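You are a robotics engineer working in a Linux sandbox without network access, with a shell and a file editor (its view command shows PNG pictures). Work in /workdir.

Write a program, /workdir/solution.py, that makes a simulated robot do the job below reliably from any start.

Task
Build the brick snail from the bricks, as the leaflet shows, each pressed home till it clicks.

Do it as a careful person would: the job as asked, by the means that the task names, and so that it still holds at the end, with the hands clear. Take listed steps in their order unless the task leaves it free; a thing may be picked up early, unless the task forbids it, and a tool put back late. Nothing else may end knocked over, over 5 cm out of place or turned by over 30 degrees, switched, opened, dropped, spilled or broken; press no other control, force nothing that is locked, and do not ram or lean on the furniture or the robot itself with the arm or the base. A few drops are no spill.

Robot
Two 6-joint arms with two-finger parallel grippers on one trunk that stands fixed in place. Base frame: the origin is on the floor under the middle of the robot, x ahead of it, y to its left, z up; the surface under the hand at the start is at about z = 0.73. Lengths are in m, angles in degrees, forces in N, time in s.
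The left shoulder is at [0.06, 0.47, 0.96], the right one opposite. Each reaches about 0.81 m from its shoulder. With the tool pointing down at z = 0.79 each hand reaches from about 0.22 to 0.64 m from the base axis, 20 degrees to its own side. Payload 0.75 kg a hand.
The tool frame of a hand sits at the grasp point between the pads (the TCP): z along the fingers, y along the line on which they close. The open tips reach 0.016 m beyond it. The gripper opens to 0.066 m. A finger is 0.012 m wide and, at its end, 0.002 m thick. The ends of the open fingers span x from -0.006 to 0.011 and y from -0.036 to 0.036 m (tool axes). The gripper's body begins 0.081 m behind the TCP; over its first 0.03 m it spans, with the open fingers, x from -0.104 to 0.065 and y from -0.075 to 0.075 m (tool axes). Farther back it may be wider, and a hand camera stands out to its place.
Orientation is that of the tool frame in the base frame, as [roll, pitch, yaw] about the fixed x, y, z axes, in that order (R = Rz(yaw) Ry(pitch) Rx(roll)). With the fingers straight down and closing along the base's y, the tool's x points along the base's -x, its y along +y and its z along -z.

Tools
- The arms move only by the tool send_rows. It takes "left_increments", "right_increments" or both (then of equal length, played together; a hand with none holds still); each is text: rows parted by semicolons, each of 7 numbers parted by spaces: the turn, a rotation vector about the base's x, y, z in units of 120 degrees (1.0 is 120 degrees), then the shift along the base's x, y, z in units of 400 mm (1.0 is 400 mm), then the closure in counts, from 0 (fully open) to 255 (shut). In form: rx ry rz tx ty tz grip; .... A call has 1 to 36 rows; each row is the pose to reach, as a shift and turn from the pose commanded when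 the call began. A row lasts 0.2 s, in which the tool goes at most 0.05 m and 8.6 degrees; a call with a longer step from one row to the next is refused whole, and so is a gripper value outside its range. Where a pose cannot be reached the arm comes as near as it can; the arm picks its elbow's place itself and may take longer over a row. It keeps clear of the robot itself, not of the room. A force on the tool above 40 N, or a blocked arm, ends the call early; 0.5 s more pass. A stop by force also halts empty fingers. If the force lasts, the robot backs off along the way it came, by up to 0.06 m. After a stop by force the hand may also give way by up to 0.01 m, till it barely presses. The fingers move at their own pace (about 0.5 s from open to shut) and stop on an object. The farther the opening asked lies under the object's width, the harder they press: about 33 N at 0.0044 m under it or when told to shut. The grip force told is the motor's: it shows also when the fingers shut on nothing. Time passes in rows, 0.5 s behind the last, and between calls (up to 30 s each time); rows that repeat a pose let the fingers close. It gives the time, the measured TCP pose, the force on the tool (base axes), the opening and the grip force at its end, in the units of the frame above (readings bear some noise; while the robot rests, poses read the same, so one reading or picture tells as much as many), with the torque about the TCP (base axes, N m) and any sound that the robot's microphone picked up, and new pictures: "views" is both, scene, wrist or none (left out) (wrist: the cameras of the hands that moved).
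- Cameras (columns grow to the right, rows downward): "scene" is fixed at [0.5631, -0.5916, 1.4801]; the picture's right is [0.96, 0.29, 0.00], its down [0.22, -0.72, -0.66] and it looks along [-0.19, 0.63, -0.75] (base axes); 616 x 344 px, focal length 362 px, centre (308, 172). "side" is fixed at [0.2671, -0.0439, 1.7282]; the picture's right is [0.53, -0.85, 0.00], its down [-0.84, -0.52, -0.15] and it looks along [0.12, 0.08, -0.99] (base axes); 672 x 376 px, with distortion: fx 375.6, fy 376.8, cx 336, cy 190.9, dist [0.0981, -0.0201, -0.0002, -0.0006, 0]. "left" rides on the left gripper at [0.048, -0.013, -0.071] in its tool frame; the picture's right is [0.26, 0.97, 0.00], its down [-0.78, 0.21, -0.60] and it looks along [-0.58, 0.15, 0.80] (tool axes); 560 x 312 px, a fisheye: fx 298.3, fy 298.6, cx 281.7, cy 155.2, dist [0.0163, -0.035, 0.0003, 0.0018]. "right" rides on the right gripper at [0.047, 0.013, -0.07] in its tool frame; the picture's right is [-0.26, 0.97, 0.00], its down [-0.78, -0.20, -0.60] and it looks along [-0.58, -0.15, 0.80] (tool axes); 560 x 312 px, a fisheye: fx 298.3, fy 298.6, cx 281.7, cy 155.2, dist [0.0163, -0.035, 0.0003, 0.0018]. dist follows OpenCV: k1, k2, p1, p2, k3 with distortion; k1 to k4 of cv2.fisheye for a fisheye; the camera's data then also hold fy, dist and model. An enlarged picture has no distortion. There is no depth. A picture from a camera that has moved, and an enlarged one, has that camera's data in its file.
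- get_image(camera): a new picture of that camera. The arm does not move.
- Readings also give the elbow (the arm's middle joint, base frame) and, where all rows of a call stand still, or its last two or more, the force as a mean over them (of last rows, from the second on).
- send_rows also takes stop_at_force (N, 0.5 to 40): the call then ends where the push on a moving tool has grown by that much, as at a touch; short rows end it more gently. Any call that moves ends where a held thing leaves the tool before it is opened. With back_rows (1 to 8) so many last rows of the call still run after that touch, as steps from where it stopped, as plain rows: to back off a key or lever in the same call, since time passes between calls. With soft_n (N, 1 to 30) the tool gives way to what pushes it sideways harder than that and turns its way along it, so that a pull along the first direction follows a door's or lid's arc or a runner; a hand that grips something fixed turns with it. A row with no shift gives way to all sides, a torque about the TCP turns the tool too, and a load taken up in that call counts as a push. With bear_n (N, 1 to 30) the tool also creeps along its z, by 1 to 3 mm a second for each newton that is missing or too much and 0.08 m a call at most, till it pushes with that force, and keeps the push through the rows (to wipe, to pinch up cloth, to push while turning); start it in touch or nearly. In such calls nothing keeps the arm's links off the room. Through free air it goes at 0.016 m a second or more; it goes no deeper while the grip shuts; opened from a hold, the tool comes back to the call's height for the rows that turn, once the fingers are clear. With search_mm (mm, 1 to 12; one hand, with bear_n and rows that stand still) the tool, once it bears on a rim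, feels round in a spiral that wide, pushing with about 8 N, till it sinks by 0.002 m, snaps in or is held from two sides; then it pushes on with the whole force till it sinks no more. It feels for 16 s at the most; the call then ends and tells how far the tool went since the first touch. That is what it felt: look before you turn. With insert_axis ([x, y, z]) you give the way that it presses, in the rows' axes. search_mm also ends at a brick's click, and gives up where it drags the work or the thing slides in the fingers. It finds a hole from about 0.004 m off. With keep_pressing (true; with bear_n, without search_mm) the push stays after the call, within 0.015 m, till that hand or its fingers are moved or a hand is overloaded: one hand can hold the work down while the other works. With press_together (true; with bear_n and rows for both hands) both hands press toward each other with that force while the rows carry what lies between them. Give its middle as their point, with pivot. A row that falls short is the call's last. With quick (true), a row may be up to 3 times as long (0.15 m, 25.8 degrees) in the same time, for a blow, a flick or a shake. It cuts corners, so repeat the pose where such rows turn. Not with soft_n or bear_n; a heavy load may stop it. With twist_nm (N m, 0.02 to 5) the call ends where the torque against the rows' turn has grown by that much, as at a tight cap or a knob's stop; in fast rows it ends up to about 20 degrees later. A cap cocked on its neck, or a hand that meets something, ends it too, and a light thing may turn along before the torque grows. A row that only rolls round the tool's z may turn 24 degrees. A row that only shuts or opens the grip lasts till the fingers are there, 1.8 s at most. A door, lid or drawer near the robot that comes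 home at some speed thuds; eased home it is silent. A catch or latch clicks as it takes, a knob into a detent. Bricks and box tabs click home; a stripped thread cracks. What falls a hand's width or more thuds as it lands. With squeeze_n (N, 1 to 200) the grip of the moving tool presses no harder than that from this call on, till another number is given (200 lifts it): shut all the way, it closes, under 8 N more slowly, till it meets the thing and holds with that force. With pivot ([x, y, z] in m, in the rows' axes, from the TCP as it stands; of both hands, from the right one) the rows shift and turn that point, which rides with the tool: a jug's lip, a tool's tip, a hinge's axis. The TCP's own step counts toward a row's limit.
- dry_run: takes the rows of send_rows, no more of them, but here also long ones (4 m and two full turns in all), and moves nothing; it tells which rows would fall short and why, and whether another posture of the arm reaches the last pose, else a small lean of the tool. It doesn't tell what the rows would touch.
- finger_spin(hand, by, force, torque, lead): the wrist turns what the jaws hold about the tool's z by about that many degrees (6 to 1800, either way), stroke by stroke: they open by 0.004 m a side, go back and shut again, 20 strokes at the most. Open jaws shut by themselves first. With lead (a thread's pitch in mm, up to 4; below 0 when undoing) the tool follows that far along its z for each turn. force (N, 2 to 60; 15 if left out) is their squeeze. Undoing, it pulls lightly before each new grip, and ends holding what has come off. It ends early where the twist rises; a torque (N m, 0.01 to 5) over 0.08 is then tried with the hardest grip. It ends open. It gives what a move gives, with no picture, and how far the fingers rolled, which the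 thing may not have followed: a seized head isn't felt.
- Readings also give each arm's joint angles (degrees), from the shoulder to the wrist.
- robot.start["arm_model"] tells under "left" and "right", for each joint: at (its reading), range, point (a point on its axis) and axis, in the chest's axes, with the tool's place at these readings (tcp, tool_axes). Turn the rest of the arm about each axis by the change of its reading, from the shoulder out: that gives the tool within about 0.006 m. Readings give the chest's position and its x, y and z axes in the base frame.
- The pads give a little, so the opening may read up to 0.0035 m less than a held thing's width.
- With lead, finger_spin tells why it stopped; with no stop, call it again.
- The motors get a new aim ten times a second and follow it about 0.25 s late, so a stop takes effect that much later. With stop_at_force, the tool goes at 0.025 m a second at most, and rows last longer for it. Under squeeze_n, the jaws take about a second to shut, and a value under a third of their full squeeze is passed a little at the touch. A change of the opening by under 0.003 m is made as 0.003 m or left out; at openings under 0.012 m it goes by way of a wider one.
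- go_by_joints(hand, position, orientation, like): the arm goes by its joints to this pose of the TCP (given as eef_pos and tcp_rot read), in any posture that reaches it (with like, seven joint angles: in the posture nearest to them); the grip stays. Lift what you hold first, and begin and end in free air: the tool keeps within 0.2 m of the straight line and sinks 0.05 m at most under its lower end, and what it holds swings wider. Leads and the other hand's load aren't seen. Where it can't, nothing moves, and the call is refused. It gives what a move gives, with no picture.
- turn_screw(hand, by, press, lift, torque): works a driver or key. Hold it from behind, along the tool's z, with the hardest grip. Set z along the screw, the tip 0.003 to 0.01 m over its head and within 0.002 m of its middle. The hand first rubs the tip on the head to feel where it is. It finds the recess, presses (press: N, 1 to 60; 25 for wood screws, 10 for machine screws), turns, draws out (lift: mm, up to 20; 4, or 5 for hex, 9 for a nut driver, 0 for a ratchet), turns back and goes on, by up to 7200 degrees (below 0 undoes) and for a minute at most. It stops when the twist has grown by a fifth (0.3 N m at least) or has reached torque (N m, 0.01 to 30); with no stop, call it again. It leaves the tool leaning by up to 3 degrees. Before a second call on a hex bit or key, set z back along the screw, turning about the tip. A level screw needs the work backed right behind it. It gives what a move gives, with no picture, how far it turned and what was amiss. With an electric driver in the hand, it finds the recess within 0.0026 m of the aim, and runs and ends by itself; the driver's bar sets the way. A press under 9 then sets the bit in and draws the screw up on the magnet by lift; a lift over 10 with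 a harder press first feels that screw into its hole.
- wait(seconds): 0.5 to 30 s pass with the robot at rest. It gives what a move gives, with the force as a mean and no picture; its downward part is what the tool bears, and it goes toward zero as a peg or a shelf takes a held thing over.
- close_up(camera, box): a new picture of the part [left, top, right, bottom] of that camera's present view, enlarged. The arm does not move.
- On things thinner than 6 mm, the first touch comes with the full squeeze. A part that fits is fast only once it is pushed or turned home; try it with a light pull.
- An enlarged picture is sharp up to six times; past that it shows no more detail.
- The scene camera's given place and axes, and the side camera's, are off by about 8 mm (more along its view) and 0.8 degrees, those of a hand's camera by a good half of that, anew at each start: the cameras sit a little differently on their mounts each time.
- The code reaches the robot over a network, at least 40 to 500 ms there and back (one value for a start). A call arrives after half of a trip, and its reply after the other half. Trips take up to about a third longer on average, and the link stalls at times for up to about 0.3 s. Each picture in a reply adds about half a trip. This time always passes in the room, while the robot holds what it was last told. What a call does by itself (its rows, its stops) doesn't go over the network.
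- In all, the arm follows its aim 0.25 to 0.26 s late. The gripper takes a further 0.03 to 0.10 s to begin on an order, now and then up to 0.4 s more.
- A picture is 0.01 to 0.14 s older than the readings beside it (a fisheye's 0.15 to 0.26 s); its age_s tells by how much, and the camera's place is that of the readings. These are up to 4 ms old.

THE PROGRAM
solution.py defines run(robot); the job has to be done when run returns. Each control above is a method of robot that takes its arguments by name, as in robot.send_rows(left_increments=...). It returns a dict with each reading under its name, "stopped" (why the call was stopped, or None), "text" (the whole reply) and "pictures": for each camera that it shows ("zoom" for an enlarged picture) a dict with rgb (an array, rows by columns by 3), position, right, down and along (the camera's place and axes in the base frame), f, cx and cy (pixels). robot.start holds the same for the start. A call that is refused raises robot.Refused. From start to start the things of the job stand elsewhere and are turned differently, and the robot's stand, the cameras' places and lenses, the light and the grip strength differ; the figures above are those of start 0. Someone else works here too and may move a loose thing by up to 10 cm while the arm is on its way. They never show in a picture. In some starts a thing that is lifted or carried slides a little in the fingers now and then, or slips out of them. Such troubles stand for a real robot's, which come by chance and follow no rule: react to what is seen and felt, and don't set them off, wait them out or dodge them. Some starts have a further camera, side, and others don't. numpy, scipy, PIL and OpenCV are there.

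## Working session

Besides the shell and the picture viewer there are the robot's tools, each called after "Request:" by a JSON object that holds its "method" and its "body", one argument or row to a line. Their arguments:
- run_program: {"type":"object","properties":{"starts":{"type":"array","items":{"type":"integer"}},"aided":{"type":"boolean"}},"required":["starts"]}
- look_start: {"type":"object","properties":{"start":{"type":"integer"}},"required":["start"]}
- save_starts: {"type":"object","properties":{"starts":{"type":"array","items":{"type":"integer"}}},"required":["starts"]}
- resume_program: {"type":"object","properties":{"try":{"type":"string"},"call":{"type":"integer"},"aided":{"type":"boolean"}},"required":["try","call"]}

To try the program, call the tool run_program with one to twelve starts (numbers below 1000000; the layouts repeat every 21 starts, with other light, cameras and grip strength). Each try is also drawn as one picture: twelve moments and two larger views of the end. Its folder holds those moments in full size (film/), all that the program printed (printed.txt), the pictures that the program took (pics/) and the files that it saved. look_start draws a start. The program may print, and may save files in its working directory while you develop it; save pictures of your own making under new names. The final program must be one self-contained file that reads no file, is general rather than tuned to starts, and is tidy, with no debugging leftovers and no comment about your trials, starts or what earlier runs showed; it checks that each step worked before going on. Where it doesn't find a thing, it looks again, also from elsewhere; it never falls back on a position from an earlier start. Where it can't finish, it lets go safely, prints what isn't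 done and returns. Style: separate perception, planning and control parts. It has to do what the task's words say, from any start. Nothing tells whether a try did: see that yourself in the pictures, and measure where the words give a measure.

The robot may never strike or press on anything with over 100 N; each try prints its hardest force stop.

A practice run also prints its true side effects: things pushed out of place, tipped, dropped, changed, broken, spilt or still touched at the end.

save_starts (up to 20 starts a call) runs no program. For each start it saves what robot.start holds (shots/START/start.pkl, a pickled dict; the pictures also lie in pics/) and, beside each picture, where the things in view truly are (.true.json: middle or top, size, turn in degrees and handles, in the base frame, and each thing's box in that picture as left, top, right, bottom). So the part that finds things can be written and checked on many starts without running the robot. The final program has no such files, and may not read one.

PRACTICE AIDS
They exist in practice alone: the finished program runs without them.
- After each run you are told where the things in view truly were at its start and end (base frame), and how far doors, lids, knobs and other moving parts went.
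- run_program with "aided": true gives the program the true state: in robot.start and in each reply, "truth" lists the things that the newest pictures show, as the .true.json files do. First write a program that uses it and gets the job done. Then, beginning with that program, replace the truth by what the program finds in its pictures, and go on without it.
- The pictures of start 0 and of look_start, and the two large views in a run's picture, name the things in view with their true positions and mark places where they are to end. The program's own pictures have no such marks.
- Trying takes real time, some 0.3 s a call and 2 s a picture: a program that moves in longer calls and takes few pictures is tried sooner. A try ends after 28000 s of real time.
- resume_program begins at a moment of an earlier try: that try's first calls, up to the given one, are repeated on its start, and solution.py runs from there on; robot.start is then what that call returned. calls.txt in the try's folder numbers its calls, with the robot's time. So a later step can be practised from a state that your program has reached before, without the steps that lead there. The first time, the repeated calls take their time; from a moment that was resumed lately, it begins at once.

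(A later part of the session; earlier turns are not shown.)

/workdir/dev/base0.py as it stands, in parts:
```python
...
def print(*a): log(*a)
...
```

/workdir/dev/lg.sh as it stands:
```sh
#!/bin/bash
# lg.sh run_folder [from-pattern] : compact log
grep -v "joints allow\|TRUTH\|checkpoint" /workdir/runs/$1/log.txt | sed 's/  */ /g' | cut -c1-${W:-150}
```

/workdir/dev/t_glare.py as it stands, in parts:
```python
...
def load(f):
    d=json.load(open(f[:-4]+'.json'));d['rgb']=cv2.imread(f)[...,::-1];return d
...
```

```bash
cd /workdir && W=200 dev/lg.sh 039_start219 | head -70; ls runs/039_start219 | head -30; ls runs/039_start219/pics | head -20
```

```text
cameras ['scene', 'right', 'left']
 confirm False [-0.323 -1.1 -0.218 0.204 -0.119 -0.16 ]
 go [ -0.9 0.0 -0.5 | 0.2 -0.0 -0.2] t 4 w 0.0661 [2.4, -0.1, -0.5] sync [0.364 0.098 1.013]
 go [ -1.3 -4.9 -0.7 | -0.2 -0.0 0.0] t 8 w 0.0661 [-1.13, -2.65, -1.31] sync [-0.475 0.122 -0.979]
 confirm False [-0.307 -0.853 -0.348 0.147 -0.041 -0.256]
 go [ -1.3 -0.3 -0.1 | -0.2 -0.2 0.1] t 13 w 0.0661 [2.9, 1.1, -0.3] sync [0.108 0.276 1.007]
 go [ -1.7 5.4 -1.3 | 0.3 0.1 0.1] t 17 w 0.0661 [-0.83, 3.44, -1.25] sync [-0.501 0.191 -1.273]
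 plate? 0.00 0 [ 0.909 -0.003 0.727]
 plate? 0.00 0 [ 0.909 -0.003 0.727]
 plate? 0.00 0 [ 0.915 -0.132 0.718]
 plate? 0.00 0 [ 0.915 -0.132 0.718]
 plate? 0.11 -388 [ 0.6 -0.013 0.732]
 plate? 0.11 -388 [ 0.6 -0.013 0.732]
 SURVEY 6 6 6 of 14 False ['0.56', '0.59', '0.68', '0.65', '0.55', '0.61']
 pic 1 top
 go [ -1.2 1.1 1.3 | 0.1 0.1 0.2] t 55 w 0.0661 [-3.38, 0.78, -1.04] sync [-0.813 -0.146 -0.61 ]
 go [ -0.1 -0.7 3.0 | -0.2 -0.3 -0.1] t 59 w 0.0661 [0.85, -0.35, 1.97] sync [-0.526 -0.225 0.547]
 plate? 0.14 -223 [0.529 0.461 0.733]
 plate? 0.14 -223 [0.529 0.461 0.733]
 SURVEY 1 7 7 of 14 False ['0.62']
 pic 2 top
 go [ 0.3 0.4 1.2 | 0.1 -0.0 -0.0] t 76 w 0.0661 [-1.98, 3.2, 0.06] sync [-0.679 -0.303 -0.912]
 plate? 0.24 -177 [0.487 0.047 0.722]
 plate? 0.24 -177 [0.487 0.047 0.722]
 plate? 0.30 -88 [0.486 0.048 0.722]
 plate? 0.30 -88 [0.486 0.048 0.722]
 plate? 0.17 -123 [0.41 0.244 0.731]
 plate? 0.17 -123 [0.41 0.244 0.731]
 SURVEY 4 8 8 of 14 False ['0.67', '0.63', '0.56', '0.58']
 pic 3 top
 go [ 1.0 -1.6 0.4 | -0.2 -0.1 0.2] t 109 w 0.0661 [-2.4, 4.89, -0.92] sync [-0.697 -0.461 -1.514]
 plate? 0.47 69 [0.493 0.047 0.726]
 plate? 0.47 69 [0.493 0.047 0.726]
 plate? 0.00 0 [ 0.207 -0.318 0.726]
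 plate? 0.00 0 [ 0.207 -0.318 0.726]
 plate? 0.00 0 [ 0.229 -0.293 0.731]
 plate? 0.00 0 [ 0.229 -0.293 0.731]
 SURVEY 3 8 8 of 14 False ['0.74', '0.58', '0.64']
 pic 4 top
 go [ -1.9 1.3 3.6 | -0.2 -0.6 0.0] t 134 w 0.0661 [-1.9, 1.24, -1.9] sync [-0.39 0.134 -0.735]
 plate? 0.45 98 [0.486 0.046 0.724]
 plate? 0.45 98 [0.486 0.046 0.724]
 plate? 0.00 0 [ 0.904 -0.159 0.725]
 plate? 0.00 0 [ 0.904 -0.159 0.725]
 plate? 0.29 -3 [0.272 0.29 0.729]
 plate? 0.29 -3 [0.272 0.29 0.729]
 SURVEY 4 9 9 of 14 False ['0.74', '0.61', '0.54', '0.58']
 pic 5 top
 go [ 0.0 1.3 0.5 | -0.1 -0.1 0.2] t 160 w 0.0661 [-5.2, 1.41, -0.77] sync [-1.009 0.041 -1.709]
 plate? 0.14 -220 [0.422 0.44 0.724]
 plate? 0.14 -220 [0.422 0.44 0.724]
 SURVEY 1 9 9 of 14 False ['0.66']
 pic 6 top
 go [ -0.2 0.6 1.9 | 0.1 -0.3 -0.2] t 174 w 0.0661 [3.88, -0.54, 0.72] sync [0.194 0.078 1.462]
 go [ -2.4 -6.1 -1.1 | -0.3 0.0 -0.2] t 178 w 0.0661 [-0.94, -2.88, -0.6] sync [-0.661 0.402 -0.993]
 go [ -2.1 -0.1 -2.2 | -0.1 0.0 -0.2] t 182 w 0.0661 [-3.06, -0.38, -0.99] sync [-0.837 0.551 -1.458]
 go [ -1.1 0.8 1.1 | 0.3 -0.3 -0.2] t 185 w 0.0661 [1.08, -0.07, 2.41] sync [-0.489 0.201 0.104]
 plate? 0.00 0 [ 0.896 -0.178 0.729]
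 plate? 0.00 0 [ 0.896 -0.178 0.729]
 plate? 0.13 -365 [ 0.497 -0.364 0.727]
 plate? 0.13 -365 [ 0.497 -0.364 0.727]
 plate? 0.00 0 [ 0.467 -0.115 0.73 ]
 plate? 0.00 0 [ 0.467 -0.115 0.73 ]
 SURVEY 0 9 9 of 14 False []
 pic 7 top
 go [ 0.5 -1.5 -0.4 | -0.1 -0.1 0.1] t 209 w 0.0661 [-2.03, -3.23, -0.61] sync [-0.723 0.105 -1.048]
 plate? 0.17 -300 [ 0.49 -0.008 0.726]
 plate? 0.17 -300 [ 0.49 -0.008 0.726]
 plate? 0.06 -476 [0.366 0.099 0.734]
 plate? 0.06 -476 [0.366 0.099 0.734]
calls.txt
film
film.png
log.txt
pics
printed.txt
solution.py
v001_top.jpg
v002_top.jpg
v003_top.jpg
v004_top.jpg
v005_top.jpg
v006_top.jpg
v007_top.jpg
v008_top.jpg
v009_top.jpg
v010_top.jpg
v011_top.jpg
v012_top.jpg
v013_top.jpg
v014_top.jpg
v015_top.jpg
v016_top.jpg
v017_top.jpg
v018_top.jpg
v019_top.jpg
v020_top.jpg
v021_top.jpg
v022_top.jpg
v023_top.jpg
000_left.json
000_left.png
000_right.json
000_right.png
000_scene.json
000_scene.png
000_side.json
000_side.png
009_zoom.json
009_zoom.png
010_zoom.json
010_zoom.png
011_zoom.json
011_zoom.png
013_zoom.json
013_zoom.png
014_zoom.json
014_zoom.png
015_zoom.json
015_zoom.png
```

View /workdir/runs/039_start219/v001_top.jpg

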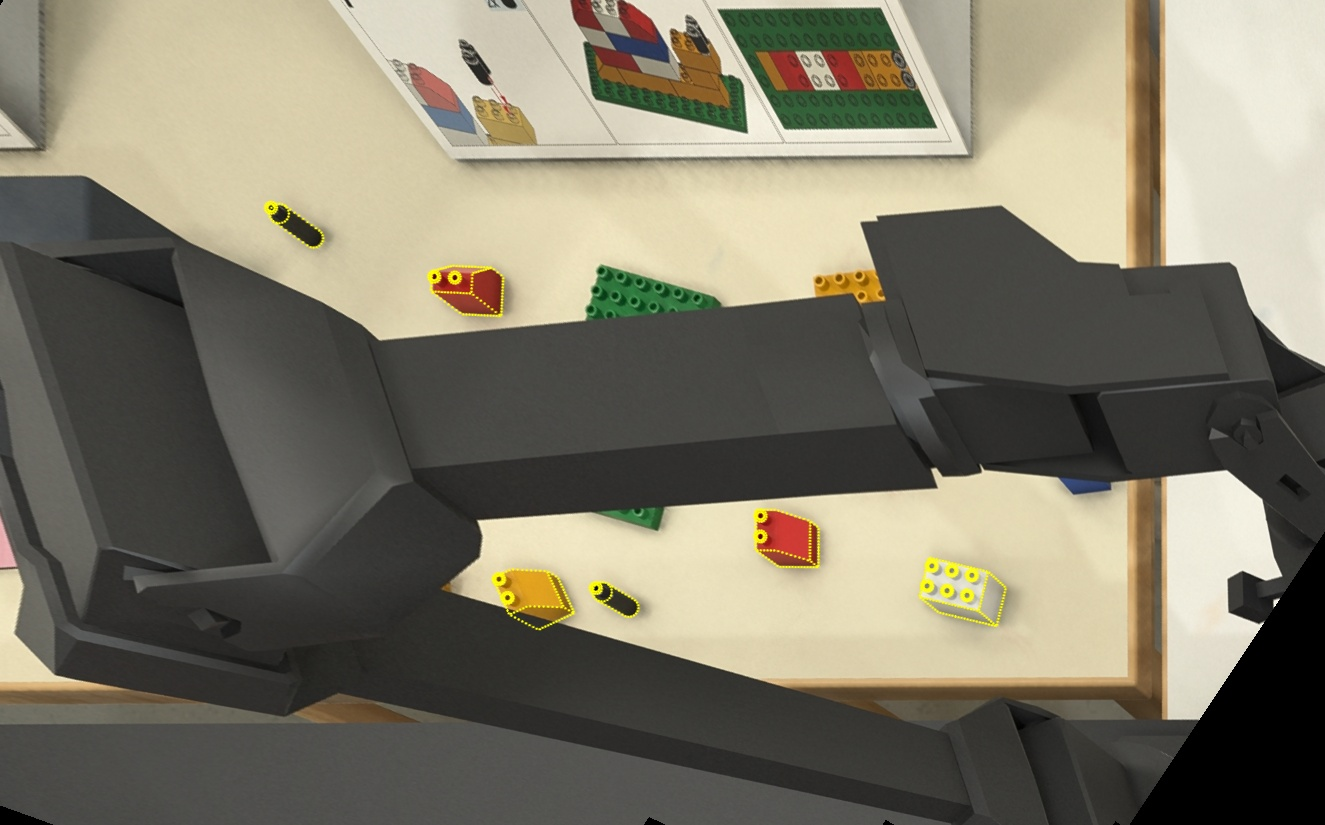

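```bash
cd /workdir && python3 - <<'EOF'
import pickle,glob,numpy as np,json
np.set_printoptions(precision=2,suppress=True)
for s in list(range(0,42))+[62,83]:
    st=pickle.load(open(f'shots/{s}/start.pkl','rb'));p=st['pictures']
    print(s,np.array(p['scene']['position']),np.array(p['scene']['along']),p['scene']['rgb'].shape,'%.0f'%p['scene']['f'],'| side',np.array(p['side']['position']),'%.0f'%p['side']['f'],'chest',st['chest position'])
for d in sorted(glob.glob('runs/039_*')):
    j=json.load(open(d+'/pics/000_scene.json'));print(d,j['position'],j['along'])
EOF
cat dev/mont.py
```

```text
0 [ 0.56 -0.59  1.48] [-0.19  0.63 -0.75] (344, 616, 3) 362 | side [ 0.27 -0.04  1.73] 376 chest [0.0, 0.0, 0.96]
1 [ 0.29 -0.81  1.38] [ 0.18  0.76 -0.63] (344, 616, 3) 405 | side [ 0.24 -0.06  1.75] 396 chest [-0.0002, -0.0001, 0.9599]
2 [0.62 0.55 1.44] [-0.33 -0.63 -0.7 ] (344, 616, 3) 426 | side [ 0.15 -0.05  1.76] 437 chest [-0.0001, 0.0, 0.96]
3 [0.38 0.97 1.62] [ 0.07 -0.77 -0.63] (344, 616, 3) 473 | side [-0.04 -0.07  2.04] 500 chest [-0.0001, -0.0001, 0.9601]
4 [ 0.48 -0.66  1.5 ] [-0.14  0.63 -0.76] (344, 616, 3) 339 | side [0.07 0.01 2.08] 500 chest [0.0001, 0.0001, 0.9599]
5 [0.72 0.4  1.54] [-0.35 -0.51 -0.79] (344, 616, 3) 454 | side [ 0.03 -0.14  1.68] 500 chest [-0.0001, -0.0001, 0.9599]
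6 [ 0.19 -0.64  1.4 ] [ 0.16  0.69 -0.71] (344, 616, 3) 408 | side [ 0.15 -0.    1.73] 439 chest [0.0, 0.0001, 0.9601]
7 [ 0.21 -0.64  1.41] [ 0.29  0.74 -0.61] (344, 616, 3) 473 | side [0.21 0.22 1.79] 392 chest [0.0001, 0.0002, 0.9599]
8 [ 0.19 -0.87  1.35] [ 0.16  0.79 -0.59] (344, 616, 3) 456 | side [0.03 0.15 2.03] 500 chest [0.0001, -0.0001, 0.96]
9 [ 0.73 -0.41  1.6 ] [-0.34  0.45 -0.83] (344, 616, 3) 332 | side [0.23 0.16 1.75] 319 chest [0.0, 0.0001, 0.96]
10 [ 0.72 -0.52  1.48] [-0.42  0.47 -0.78] (344, 616, 3) 442 | side [0.08 0.3  2.06] 500 chest [0.0001, -0.0, 0.9601]
11 [ 0.34 -0.6   1.46] [ 0.05  0.69 -0.72] (344, 616, 3) 473 | side [0.16 0.23 1.75] 465 chest [0.0, 0.0001, 0.96]
12 [ 0.17 -0.72  1.37] [ 0.32  0.71 -0.63] (344, 616, 3) 473 | side [0.17 0.06 1.8 ] 434 chest [-0.0002, 0.0001, 0.9601]
13 [0.67 0.26 1.58] [-0.35 -0.41 -0.84] (344, 616, 3) 383 | side [ 0.17 -0.17  1.72] 379 chest [0.0001, 0.0, 0.9601]
14 [0.66 0.49 1.54] [-0.38 -0.5  -0.78] (344, 616, 3) 406 | side [ 0.19 -0.03  1.76] 384 chest [-0.0, 0.0, 0.9599]
15 [ 0.58 -0.55  1.44] [-0.31  0.61 -0.73] (344, 616, 3) 374 | side [0.05 0.19 1.69] 399 chest [0.0001, -0.0001, 0.96]
16 [0.19 0.65 1.34] [ 0.32 -0.76 -0.56] (344, 616, 3) 428 | side [ 0.12 -0.25  1.75] 425 chest [-0.0, -0.0, 0.96]
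17 [-0.14 -0.46  1.47] [ 0.54  0.49 -0.69] (344, 616, 3) 473 | side [-0.12  0.1   2.02] 500 chest [-0.0, -0.0001, 0.9599]
18 [ 0.25 -0.66  1.39] [ 0.22  0.75 -0.63] (344, 616, 3) 425 | side [0.44 0.18 1.73] 369 chest [-0.0001, -0.0, 0.9599]
19 [ 0.37 -0.74  1.39] [-0.1   0.72 -0.69] (344, 616, 3) 435 | side [-0.06  0.12  2.01] 500 chest [-0.0, -0.0, 0.9601]
20 [ 0.61 -0.63  1.46] [-0.27  0.6  -0.75] (344, 616, 3) 380 | side [ 0.17 -0.13  1.74] 480 chest [0.0001, -0.0, 0.96]
21 [ 0.24 -0.64  1.4 ] [ 0.21  0.68 -0.7 ] (344, 616, 3) 442 | side [0.62 0.21 1.7 ] 335 chest [0.0, 0.0002, 0.9599]
22 [0.78 0.34 1.59] [-0.34 -0.4  -0.85] (344, 616, 3) 357 | side [ 0.3  -0.4   1.71] 428 chest [-0.0, -0.0, 0.9601]
23 [ 0.   -0.77  1.34] [ 0.39  0.72 -0.58] (344, 616, 3) 473 | side [0.07 0.   1.73] 380 chest [0.0, -0.0, 0.9601]
24 [ 0.07 -0.68  1.31] [ 0.33  0.79 -0.52] (344, 616, 3) 444 | side [-0.06 -0.13  2.03] 500 chest [-0.0002, -0.0001, 0.96]
25 [0.09 0.91 1.57] [ 0.2  -0.76 -0.62] (344, 616, 3) 473 | side [ 0.62 -0.2   1.7 ] 353 chest [-0.0001, -0.0002, 0.9601]
26 [ 0.68 -0.39  1.56] [-0.34  0.43 -0.83] (344, 616, 3) 350 | side [0.05 0.29 2.03] 500 chest [-0.0001, -0.0001, 0.9601]
27 [ 0.56 -0.52  1.49] [-0.28  0.59 -0.76] (344, 616, 3) 381 | side [ 0.13 -0.01  1.72] 429 chest [0.0, -0.0, 0.9599]
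28 [0.13 0.66 1.57] [ 0.29 -0.56 -0.77] (344, 616, 3) 339 | side [0.23 0.1  1.8 ] 394 chest [0.0, -0.0, 0.9599]
29 [0.03 0.5  1.87] [ 0.27 -0.51 -0.81] (344, 616, 3) 473 | side [ 0.05 -0.23  1.71] 464 chest [0.0001, -0.0, 0.96]
30 [0.69 0.57 1.52] [-0.34 -0.53 -0.78] (344, 616, 3) 377 | side [ 0.22 -0.11  1.76] 463 chest [-0.0001, 0.0, 0.9601]
31 [0.65 0.5  1.55] [-0.23 -0.58 -0.78] (344, 616, 3) 360 | side [-0.    0.29  2.05] 500 chest [0.0, 0.0001, 0.9601]
32 [ 0.12 -0.67  1.33] [ 0.18  0.79 -0.58] (344, 616, 3) 473 | side [ 0.08 -0.17  1.72] 402 chest [0.0001, -0.0, 0.96]
33 [0.19 1.1  1.57] [ 0.16 -0.81 -0.57] (344, 616, 3) 473 | side [ 0.13 -0.18  1.76] 411 chest [0.0, 0.0001, 0.96]
34 [ 0.73 -0.55  1.49] [-0.41  0.52 -0.75] (344, 616, 3) 412 | side [ 0.08 -0.16  1.7 ] 399 chest [0.0001, -0.0001, 0.96]
35 [0.58 0.61 1.48] [-0.31 -0.63 -0.71] (344, 616, 3) 439 | side [ 0.16 -0.17  1.74] 415 chest [0.0, 0.0001, 0.9598]
36 [0.11 0.75 1.35] [ 0.32 -0.68 -0.66] (344, 616, 3) 458 | side [0.55 0.11 1.73] 428 chest [0.0, 0.0001, 0.96]
37 [ 0.17 -0.77  1.46] [ 0.36  0.67 -0.65] (344, 616, 3) 473 | side [ 0.28 -0.13  1.79] 417 chest [0.0, 0.0, 0.96]
38 [ 0.56 -0.67  1.42] [-0.24  0.67 -0.7 ] (344, 616, 3) 386 | side [0.09 0.06 2.09] 500 chest [-0.0001, 0.0, 0.9598]
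39 [0.26 0.68 1.4 ] [ 0.24 -0.71 -0.67] (344, 616, 3) 364 | side [0.29 0.05 1.74] 449 chest [-0.0001, 0.0, 0.9602]
40 [0.48 0.9  1.53] [-0.1  -0.8  -0.59] (344, 616, 3) 473 | side [ 0.04 -0.1   1.69] 405 chest [0.0001, 0.0, 0.9599]
41 [ 0.61 -0.62  1.47] [-0.28  0.59 -0.76] (344, 616, 3) 378 | side [-0.14  0.06  2.01] 500 chest [0.0, -0.0001, 0.96]
62 [ 0.29 -0.79  1.34] [ 0.07  0.78 -0.62] (344, 616, 3) 408 | side [-0.11  0.13  2.01] 500 chest [0.0001, -0.0001, 0.9601]
83 [ 0.22 -0.75  1.39] [ 0.15  0.73 -0.67] (344, 616, 3) 414 | side [-0.02 -0.15  2.05] 500 chest [-0.0001, 0.0001, 0.9601]
runs/039_start211 [0.1468, 0.5389, 1.4333] [0.3549, -0.6781, -0.6436]
runs/039_start212 [0.6465, 0.4421, 1.5431] [-0.3247, -0.4953, -0.8058]
runs/039_start215 [0.5633, 0.5588, 1.4968] [-0.2616, -0.6147, -0.7441]
runs/039_start217 [0.2426, 0.8321, 1.4337] [0.2568, -0.7134, -0.652]
runs/039_start219 [-0.2007, -0.8555, 1.5393] [0.4603, 0.6905, -0.558]
runs/039_start222 [0.2968, 0.8175, 1.9006] [0.0455, -0.5879, -0.8076]
runs/039_start223 [0.207, -0.7752, 1.3692] [0.1573, 0.7419, -0.6518]
runs/039_start229 [0.1249, -0.781, 1.2994] [0.1904, 0.7899, -0.5829]
import sys,cv2,numpy as np
def mont(ims,cols,out,size=None):
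    if size: ims=[cv2.resize(i,(size,int(size*i.shape[0]/i.shape[1])),interpolation=cv2.INTER_AREA) for i in ims]
    h=max(i.shape[0] for i in ims);w=max(i.shape[1] for i in ims)
    rows=(len(ims)+cols-1)//cols
    o=np.zeros((rows*h,cols*w,3),np.uint8)
    for k,i in enumerate(ims): o[k//cols*h:k//cols*h+i.shape[0],k%cols*w:k%cols*w+i.shape[1]]=i
    cv2.imwrite(out,o)
if __name__=='__main__':
    mont([cv2.imread(f) for f in sys.argv[4:]],int(sys.argv[2]),sys.argv[1],int(sys.argv[3]))
```

```bash
cd /workdir && python3 dev/mont.py /tmp/m.jpg 3 640 runs/039_start219/v00[2-9]_top.jpg runs/039_start219/v01[01]_top.jpg runs/039_start219/pics/000_scene.png; W=200 dev/lg.sh 039_start219 | grep SURVEY | head -12
```

```text
 SURVEY 6 6 6 of 14 False ['0.56', '0.59', '0.68', '0.65', '0.55', '0.61']
 SURVEY 1 7 7 of 14 False ['0.62']
 SURVEY 4 8 8 of 14 False ['0.67', '0.63', '0.56', '0.58']
 SURVEY 3 8 8 of 14 False ['0.74', '0.58', '0.64']
 SURVEY 4 9 9 of 14 False ['0.74', '0.61', '0.54', '0.58']
 SURVEY 1 9 9 of 14 False ['0.66']
 SURVEY 0 9 9 of 14 False []
 SURVEY 5 10 10 of 14 False ['0.59', '0.61', '0.54', '0.53', '0.53']
 SURVEY 3 11 11 of 14 False ['0.71', '0.77', '0.61']
 SURVEY 4 12 12 of 14 False ['0.71', '0.63', '0.72', '0.56']
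 SURVEY 1 12 12 of 14 False ['0.74']
 SURVEY 6 6 6 of 14 False ['0.56', '0.60', '0.68', '0.66', '0.56', '0.61']
```

View /tmp/m.jpg

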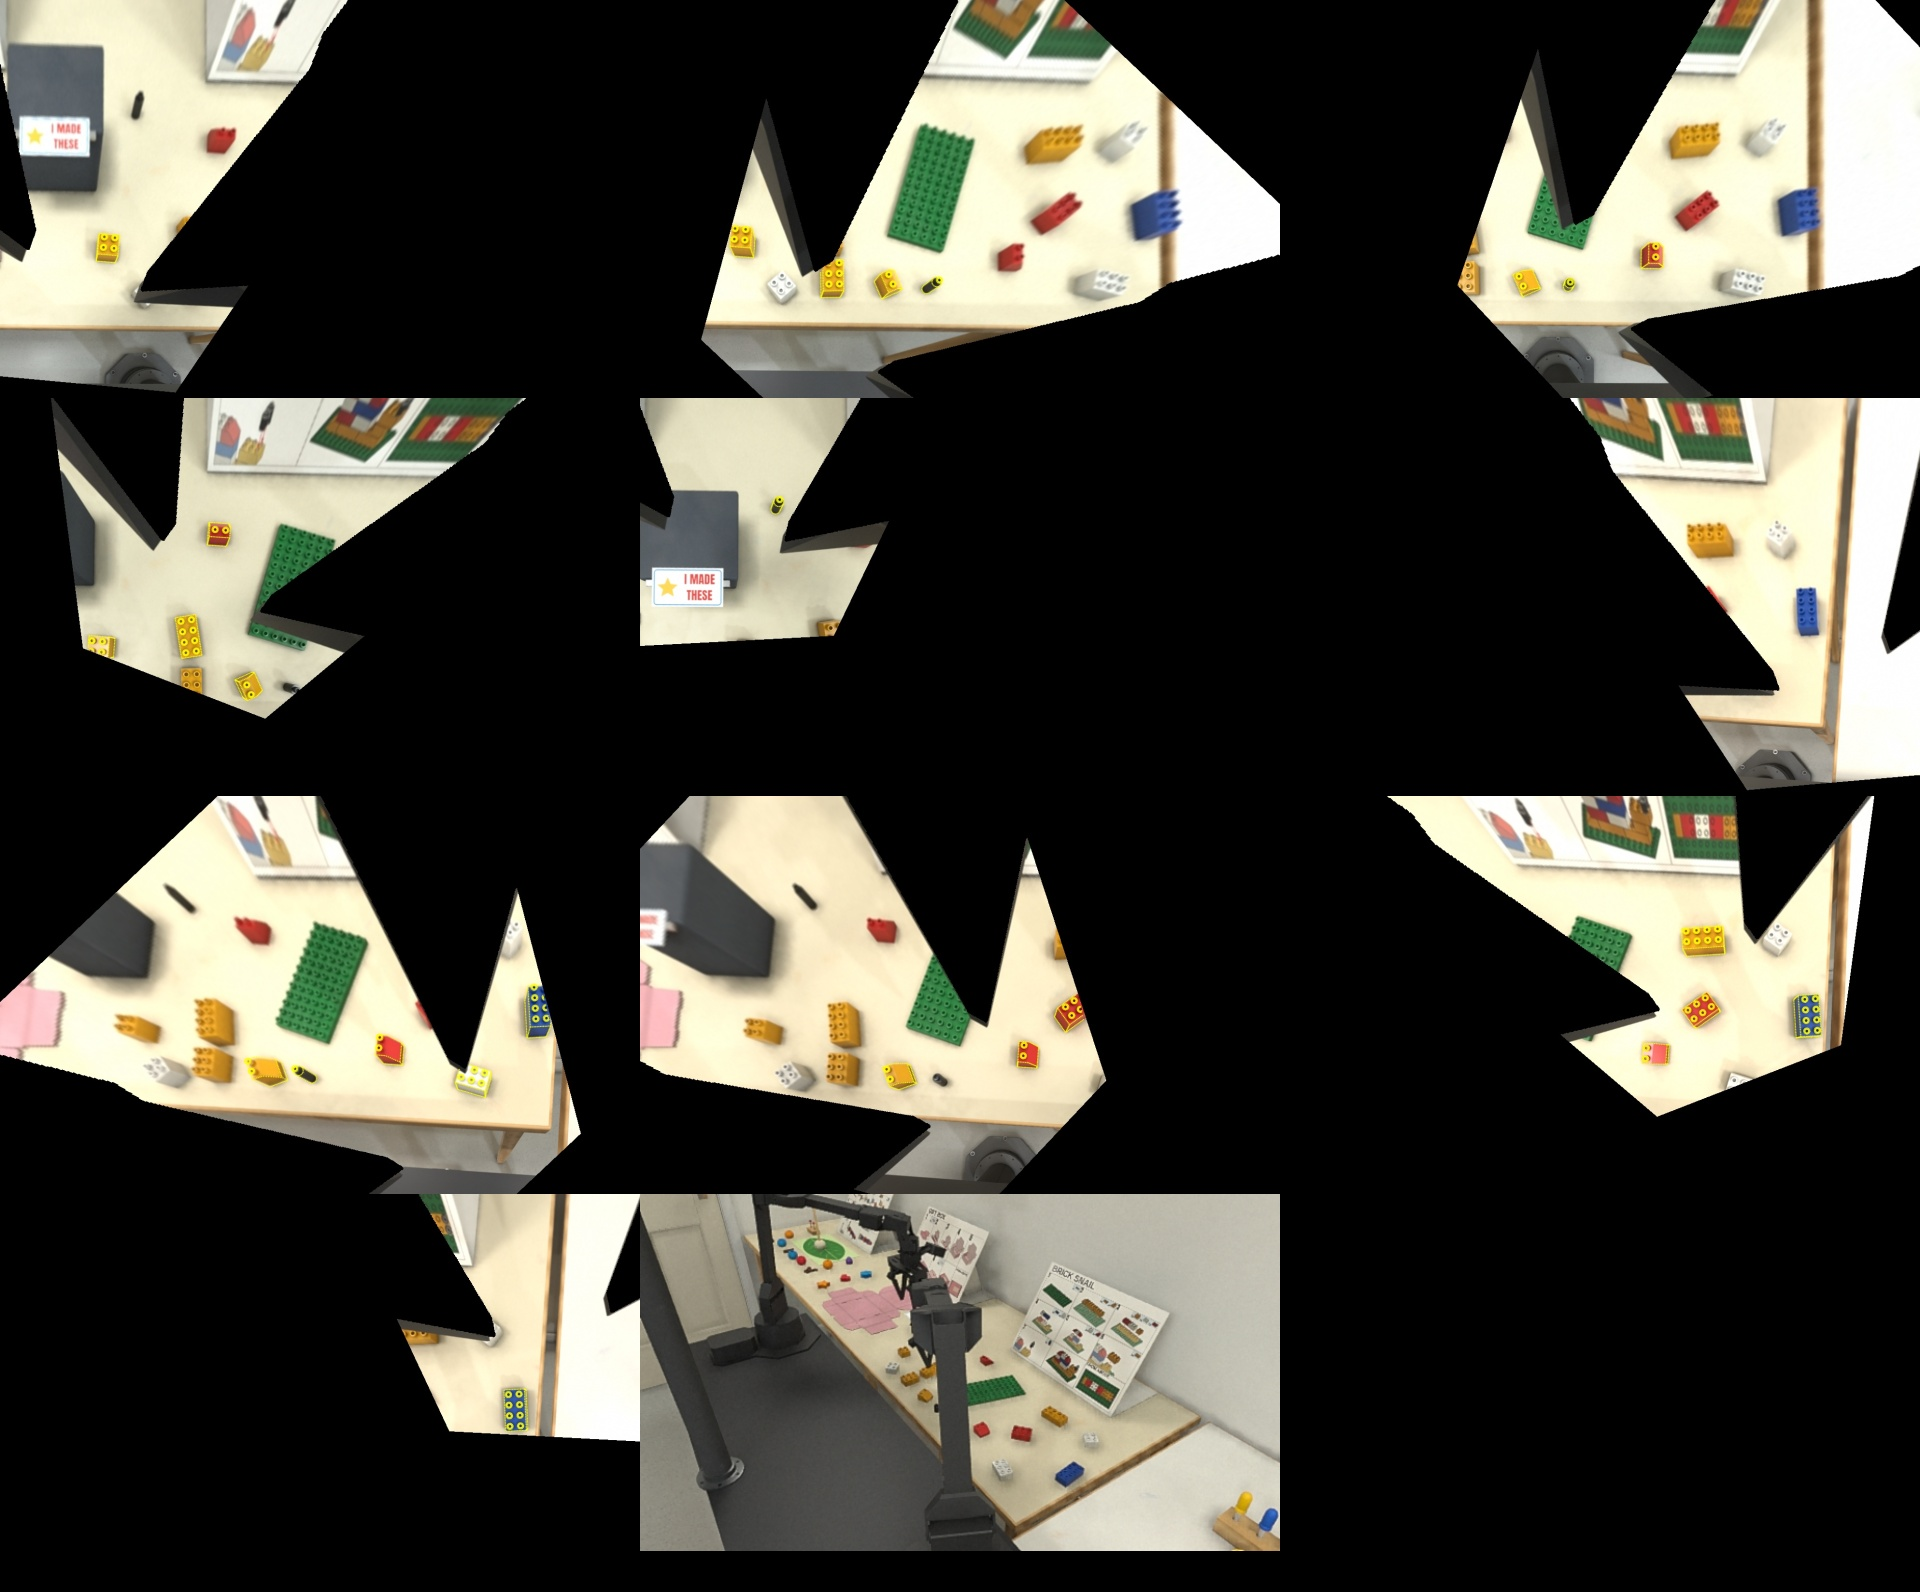

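```bash
cd /workdir && for s in 211 212 215 217 222 223 229; do echo "== $s"; W=150 dev/lg.sh 039_start$s | grep "SURVEY" | head -8; done; W=190 dev/lg.sh 039_start217 | grep -n "=====\|SETBACK\|SET \|RELAY\|DRAG\|PICK\|STOP\|HANGS\|TOP\|MEND\|TEXT\|SITE\|BEYOND\|SEEK\|DROPPED\|TRUE\|stray\|_seek" | head -60
```

```text
== 211
 SURVEY 15 15 14 of 14 True ['0.76', '0.72', '0.74', '0.75', '0.74', '0.74', '0.68', '0.67', '0.70', '0.59', '0.63', '0.72', '0.68', '0.58', '0.73']
 SURVEY 14 14 13 of 13 True ['0.73', '0.75', '0.72', '0.74', '0.69', '0.74', '0.66', '0.63', '0.60', '0.71', '0.73', '0.67', '0.57', '0.71']
 SURVEY 5 5 4 of 4 True ['0.68', '0.74', '0.73', '0.73', '0.71']
== 212
 SURVEY 15 15 14 of 14 True ['0.61', '0.79', '0.77', '0.81', '0.72', '0.77', '0.74', '0.66', '0.68', '0.77', '0.76', '0.66', '0.78', '0.63', '0.72']
== 215
 SURVEY 15 15 14 of 14 True ['0.60', '0.82', '0.74', '0.63', '0.70', '0.75', '0.73', '0.70', '0.69', '0.67', '0.64', '0.75', '0.70', '0.63', '0.63']
== 217
 SURVEY 15 15 14 of 14 True ['0.71', '0.72', '0.71', '0.74', '0.75', '0.68', '0.61', '0.61', '0.71', '0.70', '0.69', '0.71', '0.71', '0.64', '0.62']
 SURVEY 12 12 11 of 12 True ['0.73', '0.68', '0.74', '0.75', '0.60', '0.60', '0.70', '0.70', '0.71', '0.65', '0.69', '0.62']
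 SURVEY 6 12 11 of 12 True ['0.69', '0.66', '0.57', '0.54', '0.63', '0.54']
 SURVEY 3 12 11 of 12 True ['0.66', '0.77', '0.77']
 SURVEY 4 12 11 of 12 True ['0.78', '0.70', '0.66', '0.61']
 SURVEY 3 12 11 of 12 True ['0.75', '0.70', '0.72']
 SURVEY 4 12 11 of 12 True ['0.72', '0.71', '0.76', '0.71']
 SURVEY 0 12 11 of 12 True []
== 222
 SURVEY 15 15 14 of 14 True ['0.75', '0.79', '0.80', '0.74', '0.72', '0.65', '0.76', '0.69', '0.71', '0.68', '0.64', '0.66', '0.79', '0.70', '0.66']
 SURVEY 3 3 2 of 2 True ['0.69', '0.77', '0.78']
== 223
 SURVEY 15 15 14 of 14 True ['0.48', '0.74', '0.73', '0.71', '0.75', '0.75', '0.65', '0.67', '0.63', '0.62', '0.62', '0.72', '0.65', '0.65', '0.64']
 SURVEY 12 12 11 of 11 True ['0.74', '0.73', '0.67', '0.65', '0.75', '0.70', '0.63', '0.63', '0.62', '0.72', '0.65', '0.65']
 SURVEY 6 6 5 of 5 True ['0.47', '0.73', '0.66', '0.63', '0.63', '0.62']
 SURVEY 3 3 2 of 2 True ['0.45', '0.66', '0.70']
== 229
 SURVEY 8 8 7 of 14 True ['0.74', '0.72', '0.74', '0.73', '0.75', '0.58', '0.65', '0.75']
 SURVEY 2 10 9 of 14 True ['0.59', '0.55']
 SURVEY 2 11 10 of 14 True ['0.55', '0.60']
 SURVEY 5 12 11 of 14 True ['0.37', '0.55', '0.59', '0.54', '0.73']
 SURVEY 1 12 11 of 14 True ['0.60']
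 SURVEY 1 13 12 of 14 True ['0.53']
 SURVEY 3 14 12 of 14 True ['0.69', '0.62', '0.60']
 SURVEY 6 16 14 of 14 True ['0.64', '0.70', '0.60', '0.65', '0.60', '0.54']
13:===== yellow 2x4 brick
14:SITE [0.06 0.47 0.96] [ -15.0 75.0 0.0 | 0.0 0.0 30.0]
22:RELAY yellow 2x4 brick [0.515 0.175 0.73 ] [0. 0. 1.] left 0.16 0.0476 lean [-0. 0.]
39:SITE [0.06 0.47 0.96] [ -15.0 75.0 0.0 | 0.0 0.0 30.0]
61:PICK yellow 2x4 brick [0.524 0.254] 0.21 0.0476
175: SET yellow 2x4 brick attempts 11 heard: click
181:===== yellow 2x4 brick
183:RELAY yellow 2x3 brick [0.313 0.159 0.73 ] [0. 0. 1.] left 0.06 0.0476 lean [-0. 0.]
208:RELAY yellow 2x4 brick [ 0.595 -0.214 0.73 ] [0. 0. 1.] right 2.15 0.0476 lean [-0.574 0. ]
237:PICK yellow 2x4 brick [0.332 0.159] 0.32 0.0476
273: HANGS
284:===== yellow 2x2 slope
286:RELAY yellow 2x2 slope [ 0.314 -0.109 0.73 ] [0. 0. 1.] right 0.15 0.0476 lean [-0. 0.]
304:PICK yellow 2x2 slope [ 0.317 -0.015] 0.50 0.0476
316: TEXT stopped in row 13 (left hand): the held thing left the tool; the commanded pose is now the measured one
317: STOPPED stopped in row 13 (left hand): the held thing left the tool; the commanded pose is now the measured one [1.0, -1.6, -0.5] [-11.648 0.357 -5.347 -0.485 2.905 44.173] [-0.039 -1.319 -
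318:SETBACK the left arm was stopped: stopped in row 13 (left hand): the held thing left the tool; the commanded pose is now the measured one
323: SEEK yellow 2x2 slope [0.416 0.06 0.73 ] 12 None
327: SEEK yellow 2x2 slope [0.416 0.06 0.73 ] 12 None
409: SEEK yellow 2x2 slope [0.268 0.338 0.73 ] 21 (array([0.248, 0.357, 0.77 ]), array([ 0.954, -0.003, -0.3 ]))
412: SEEK yellow 2x2 slope [0.268 0.338 0.73 ] 12 None
414:===== yellow 2x2 slope
415:RELAY yellow 2x2 slope [0.251 0.357 0.746] [ 1. -0. -0.] left 3.44 0.0476 lean [-1. -0.]
422:SETBACK the yellow 2x2 slope does not lie as it was seen
424: SEEK yellow 2x2 slope [0.251 0.357 0.73 ] 21 (array([0.254, 0.273, 0.751]), array([ 0.127, -0.991, -0.033]))
427: SEEK yellow 2x2 slope [0.251 0.357 0.73 ] 12 None
429:===== yellow 2x2 slope
430:SETBACK the yellow 2x2 slope cannot be taken where it lies
440:===== yellow 2x2 slope
441:SETBACK the yellow 2x2 slope cannot be taken where it lies
449:===== yellow 2x2 slope
450:SETBACK the yellow 2x2 slope cannot be taken where it lies
458:===== yellow 2x2 slope
459:SETBACK the yellow 2x2 slope cannot be taken where it lies
467:===== yellow 2x2 slope
468:SETBACK the yellow 2x2 slope cannot be taken where it lies
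476:===== yellow 2x2 slope
477:SETBACK the yellow 2x2 slope cannot be taken where it lies
```

```bash
cd /workdir && W=330 dev/lg.sh 039_start217 | sed -n '300,340p;396,440p'
```

```text
 held 0.61 n118 [ 0.0 0.0 -0.2 | 0.0 -0.3 -0.1]
 go [ 1.2 2.8 3.5 | 0.3 -0.1 -0.0] t 422 w 0.0304 [-4.02, -6.62, 8.11] sync [-0.413 -0.681 -2.32 ]
 go [ -0.2 0.4 2.1 | -0.1 -0.0 -0.1] t 426 w 0.0394 [0.94, 1.56, -3.7] sync [0.447 0.047 0.942]
 go [ -2.5 0.8 -0.9 | -0.1 -0.1 0.1] t 432 w 0.0394 [4.29, 0.69, -0.71] sync [-0.005 0.684 1.117]
PICK yellow 2x2 slope [ 0.317 -0.015] 0.50 0.0476
 go [ -0.4 -2.1 0.7 | -0.5 -0.2 -0.1] t 437 w 0.048 [-3.93, 7.74, 0.77] sync [-1.244 -0.09 -2.797]
 sight slope 2 rise 0 0.80 0.93 n163 [ 8.9 -11.3 -1.6 | -0.1 -0.3 0.5]
 pic 42 locate
 go [ 1.1 1.4 1.1 | 0.1 -0.2 0.1] t 439 w 0.048 [-4.53, 7.44, 1.49] sync [-1.477 0.146 -2.813]
 sight slope 2 rise 0 0.76 0.91 n147 [ 0.1 -0.6 1.3 | -0.1 0.3 -0.4]
 pic 43 locate
 go [ 0.5 0.7 1.5 | -0.2 -0.2 0.1] t 441 w 0.048 [-3.39, 6.38, 1.59] sync [-1.582 0.518 -2.712]
 go [ 1.0 -0.4 1.3 | -0.3 -0.3 -0.3] t 443 w 0.048 [-3.72, 7.13, 2.17] sync [-1.306 0.126 -2.588]
 shut 0.0304 33.0
 go [ 0.9 -2.0 2.5 | -0.3 -0.0 0.0] t 446 w 0.0304 [1.1, -2.21, -3.71] sync [ 0.717 -0.189 1.052]
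 held 0.78 n116 [ 0.6 -0.1 -0.5 | 0.7 0.0 -0.5]
 TEXT stopped in row 13 (left hand): the held thing left the tool; the commanded pose is now the measured one
 STOPPED stopped in row 13 (left hand): the held thing left the tool; the commanded pose is now the measured one [1.0, -1.6, -0.5] [-11.648 0.357 -5.347 -0.485 2.905 44.173] [-0.039 -1.319 -0.508 0.01 0.568 -0.039]
SETBACK the left arm was stopped: stopped in row 13 (left hand): the held thing left the tool; the commanded pose is now the measured one
 confirm False [ 0.176 -2.374 -0.68 -0.114 0.1 0.209]
 go [ 1.9 0.3 1.1 | -0.1 0.1 -0.1] t 455 w 0.01 [1.2, -1.2, -3.4] sync [ 0.75 -0.026 0.84 ]
 go [ 0.6 0.0 0.9 | -0.1 -0.0 -0.1] t 459 w 0.066 [3.27, -4.25, -2.73] sync [ 0.743 -0.204 2.069]
 sight plate 12 rise 0 0.84 0.90 n1691 [ -4.6 -3.6 -0.1 | -0.4 0.3 -0.0]
 SEEK yellow 2x2 slope [0.416 0.06 0.73 ] 12 None
 pic 44 seek
 go [ -0.4 -0.2 0.7 | 0.1 0.1 0.1] t 475 w 0.066 [-4.59, 5.71, 0.62] sync [-1.055 -0.204 -1.926]
 sight plate 12 rise 0 0.68 0.79 n1401 [ -0.8 6.6 1.1 | 0.6 0.2 0.0]
 SEEK yellow 2x2 slope [0.416 0.06 0.73 ] 12 None
 pic 45 seek
 go [ 3.9 0.9 1.1 | 0.0 -0.6 0.1] t 488 w 0.066 [4.28, -0.93, 0.23] sync [ 0.827 -0.304 1.449]
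 go [ -1.5 -6.2 0.6 | -0.4 0.2 -0.2] t 491 w 0.066 [-1.15, -3.48, -1.18] sync [-0.613 -0.045 -0.776]
 go [ -2.3 4.8 -4.0 | 0.4 0.3 0.5] t 495 w 0.0394 [-1.22, 3.3, -1.44] sync [-0.125 0.494 -1.591]
 plate? 0.00 0 [ 0.901 -0.064 0.725]
 plate? 0.56 3 [ 0.897 -0.146 0.726]
 plate? 0.62 499 [0.437 0.09 0.718]
 plate? 0.73 714 [0.437 0.091 0.718]
 SURVEY 12 12 11 of 12 True ['0.73', '0.68', '0.74', '0.75', '0.60', '0.60', '0.70', '0.70', '0.71', '0.65', '0.69', '0.62']
 pic 46 top
 go [ 0.2 -0.2 -2.2 | 0.0 0.3 0.3] t 529 w 0.066 [-3.4, 0.73, -0.92] sync [-0.188 -0.022 -1.19 ]
 go [ -0.8 -1.0 2.4 | 0.0 -0.4 -0.1] t 533 w 0.066 [3.99, -1.3, 0.56] sync [-0.103 0.134 1.449]
 plate? 0.19 -65 [0.74 0.014 0.736]
 plate? 0.00 0 [0.42 0.033 0.735]
 SURVEY 1 12 11 of 12 True ['0.71']
 pic 55 top
 go [ -0.9 2.2 4.2 | 0.0 -0.3 0.2] t 749 w 0.066 [-6.06, -1.18, -0.69] sync [-0.6 -0.281 -1.58 ]
 SURVEY 0 12 11 of 12 True []
 pic 56 top
 go [ -1.2 0.2 -0.9 | -0.0 0.1 0.4] t 755 w 0.066 [4.22, 0.99, 0.25] sync [0.406 0.486 1.317]
 go [ -1.4 4.6 -2.6 | 0.3 0.4 0.2] t 759 w 0.066 [-0.93, 3.2, -1.36] sync [-0.187 0.273 -1.388]
 LOOSE [('blue 2x4 brick', [0.486, -0.107]), ('red 2x3 brick', [0.318, 0.439]), ('yellow 2x2 brick', [0.613, 0.202]), ('white 2x2 brick', [0.41, -0.109]), ('white 2x3 brick', [0.606, -0.097]), ('black round', [0.731, 0.403]), ('red 2x2 slope', [0.512, 0.411]), ('black round', [0.58, 0.308]), ('yellow 2x3 brick', [0.318, 0.274]),
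 go [ 1.1 -1.2 0.7 | -0.1 0.3 0.3] t 763 w 0.066 [-3.72, 0.94, -0.72] sync [-0.14 -0.65 -0.79]
 go [ 1.6 2.8 0.9 | -0.1 -0.1 -0.3] t 767 w 0.066 [0.87, -0.33, 2.25] sync [-0.665 -0.018 0.315]
 sight plate 12 rise 0 0.52 0.49 n725 [ 5.0 -8.2 -0.2 | -0.5 -0.4 0.9]
 sight plate 12 rise 0 0.57 0.51 n725 [ 5.3 -8.5 -0.5 | -0.4 -0.3 1.0]
 SEEK yellow 2x2 slope [0.268 0.338 0.73 ] 21 (array([0.248, 0.357, 0.77 ]), array([ 0.954, -0.003, -0.3 ]))
 pic 57 seek
 go [ -0.5 -0.4 -0.2 | 0.1 0.2 0.2] t 781 w 0.066 [-2.94, 1.58, 0.17] sync [-0.547 -0.191 -0.979]
 SEEK yellow 2x2 slope [0.268 0.338 0.73 ] 12 None
 pic 58 seek
===== yellow 2x2 slope
RELAY yellow 2x2 slope [0.251 0.357 0.746] [ 1. -0. -0.] left 3.44 0.0476 lean [-1. -0.]
 go [ 3.3 -1.2 1.2 | -0.3 -0.3 -0.4] t 820 w 0.048 [3.94, -2.28, -2.66] sync [ 0.506 -0.267 1.555]
 sight slope 2 rise 0 0.28 0.00 n73 [ -5.3 -16.2 -1.5 | -0.1 0.0 0.0]
 sight slope 2 rise 0 0.28 0.00 n73 [ -5.3 -16.2 -1.5 | -0.1 0.0 0.0]
 sight slope 2 rise 0.006 0.19 0.00 n73 [ -8.4 -19.4 3.7 | 0.5 0.7 -5.4]
 sight slope 2 rise -0.006 0.25 0.00 n73 [ -4.4 -15.4 -3.5 | -0.4 -0.6 -0.2]
 pic 59 lost
SETBACK the yellow 2x2 slope does not lie as it was seen
 go [ 1.0 -1.0 0.0 | -0.1 -0.0 -0.1] t 828 w 0.066 [-0.42, 0.0, -3.68] sync [ 0.499 -0.116 -0.019]
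 SEEK yellow 2x2 slope [0.251 0.357 0.73 ] 21 (array([0.254, 0.273, 0.751]), array([ 0.127, -0.991, -0.033]))
 pic 60 seek
 go [ 0.8 0.6 -0.2 | 0.2 0.2 -0.1] t 846 w 0.066 [-3.15, 2.47, 0.46] sync [-0.386 -0.434 -1.006]
 SEEK yellow 2x2 slope [0.251 0.357 0.73 ] 12 None
 pic 61 seek
===== yellow 2x2 slope
SETBACK the yellow 2x2 slope cannot be taken where it lies
 go [ -1.0 -0.5 1.3 | -0.1 -0.1 0.4] t 859 w 0.066 [-0.97, 0.0, -3.17] sync [ 0.076 -0.001 -0.029]
 go [ -1.7 -3.6 -0.8 | -0.1 0.3 -0.3] t 863 w 0.066 [-0.94, -3.58, -1.22] sync [-0.233 -0.053 -1.379]
 plate? 0.00 0 [0.9 0.049 0.727]
 plate? 0.00 0 [0.9 0.049 0.727]
 plate? 0.62 497 [0.437 0.09 0.718]
 plate? 0.73 713 [0.437 0.091 0.718]
 SURVEY 12 12 11 of 11 True ['0.73', '0.74', '0.75', '0.68', '0.60', '0.61', '0.70', '0.70', '0.71', '0.66', '0.69', '0.62']
 pic 62 top
 LOOSE [('red 2x3 brick', [0.318, 0.439]), ('yellow 2x2 brick', [0.613, 0.202]), ('blue 2x4 brick', [0.486, -0.107]), ('white 2x2 brick', [0.41, -0.109]), ('white 2x3 brick', [0.606, -0.097]), ('black round', [0.731, 0.403]), ('red 2x2 slope', [0.512, 0.411]), ('black round', [0.58, 0.308]), ('yellow 2x3 brick', [0.318, 0.274]),
===== yellow 2x2 slope
```

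```bash
cd /workdir && R=runs/039_start217; python3 dev/mont.py /tmp/m.jpg 3 560 $R/v04[45]_*.jpg $R/v05[789]_*.jpg $R/v06[01]_*.jpg; cp $R/v046_top.jpg /tmp/t.jpg
```

```text
(no output)
```

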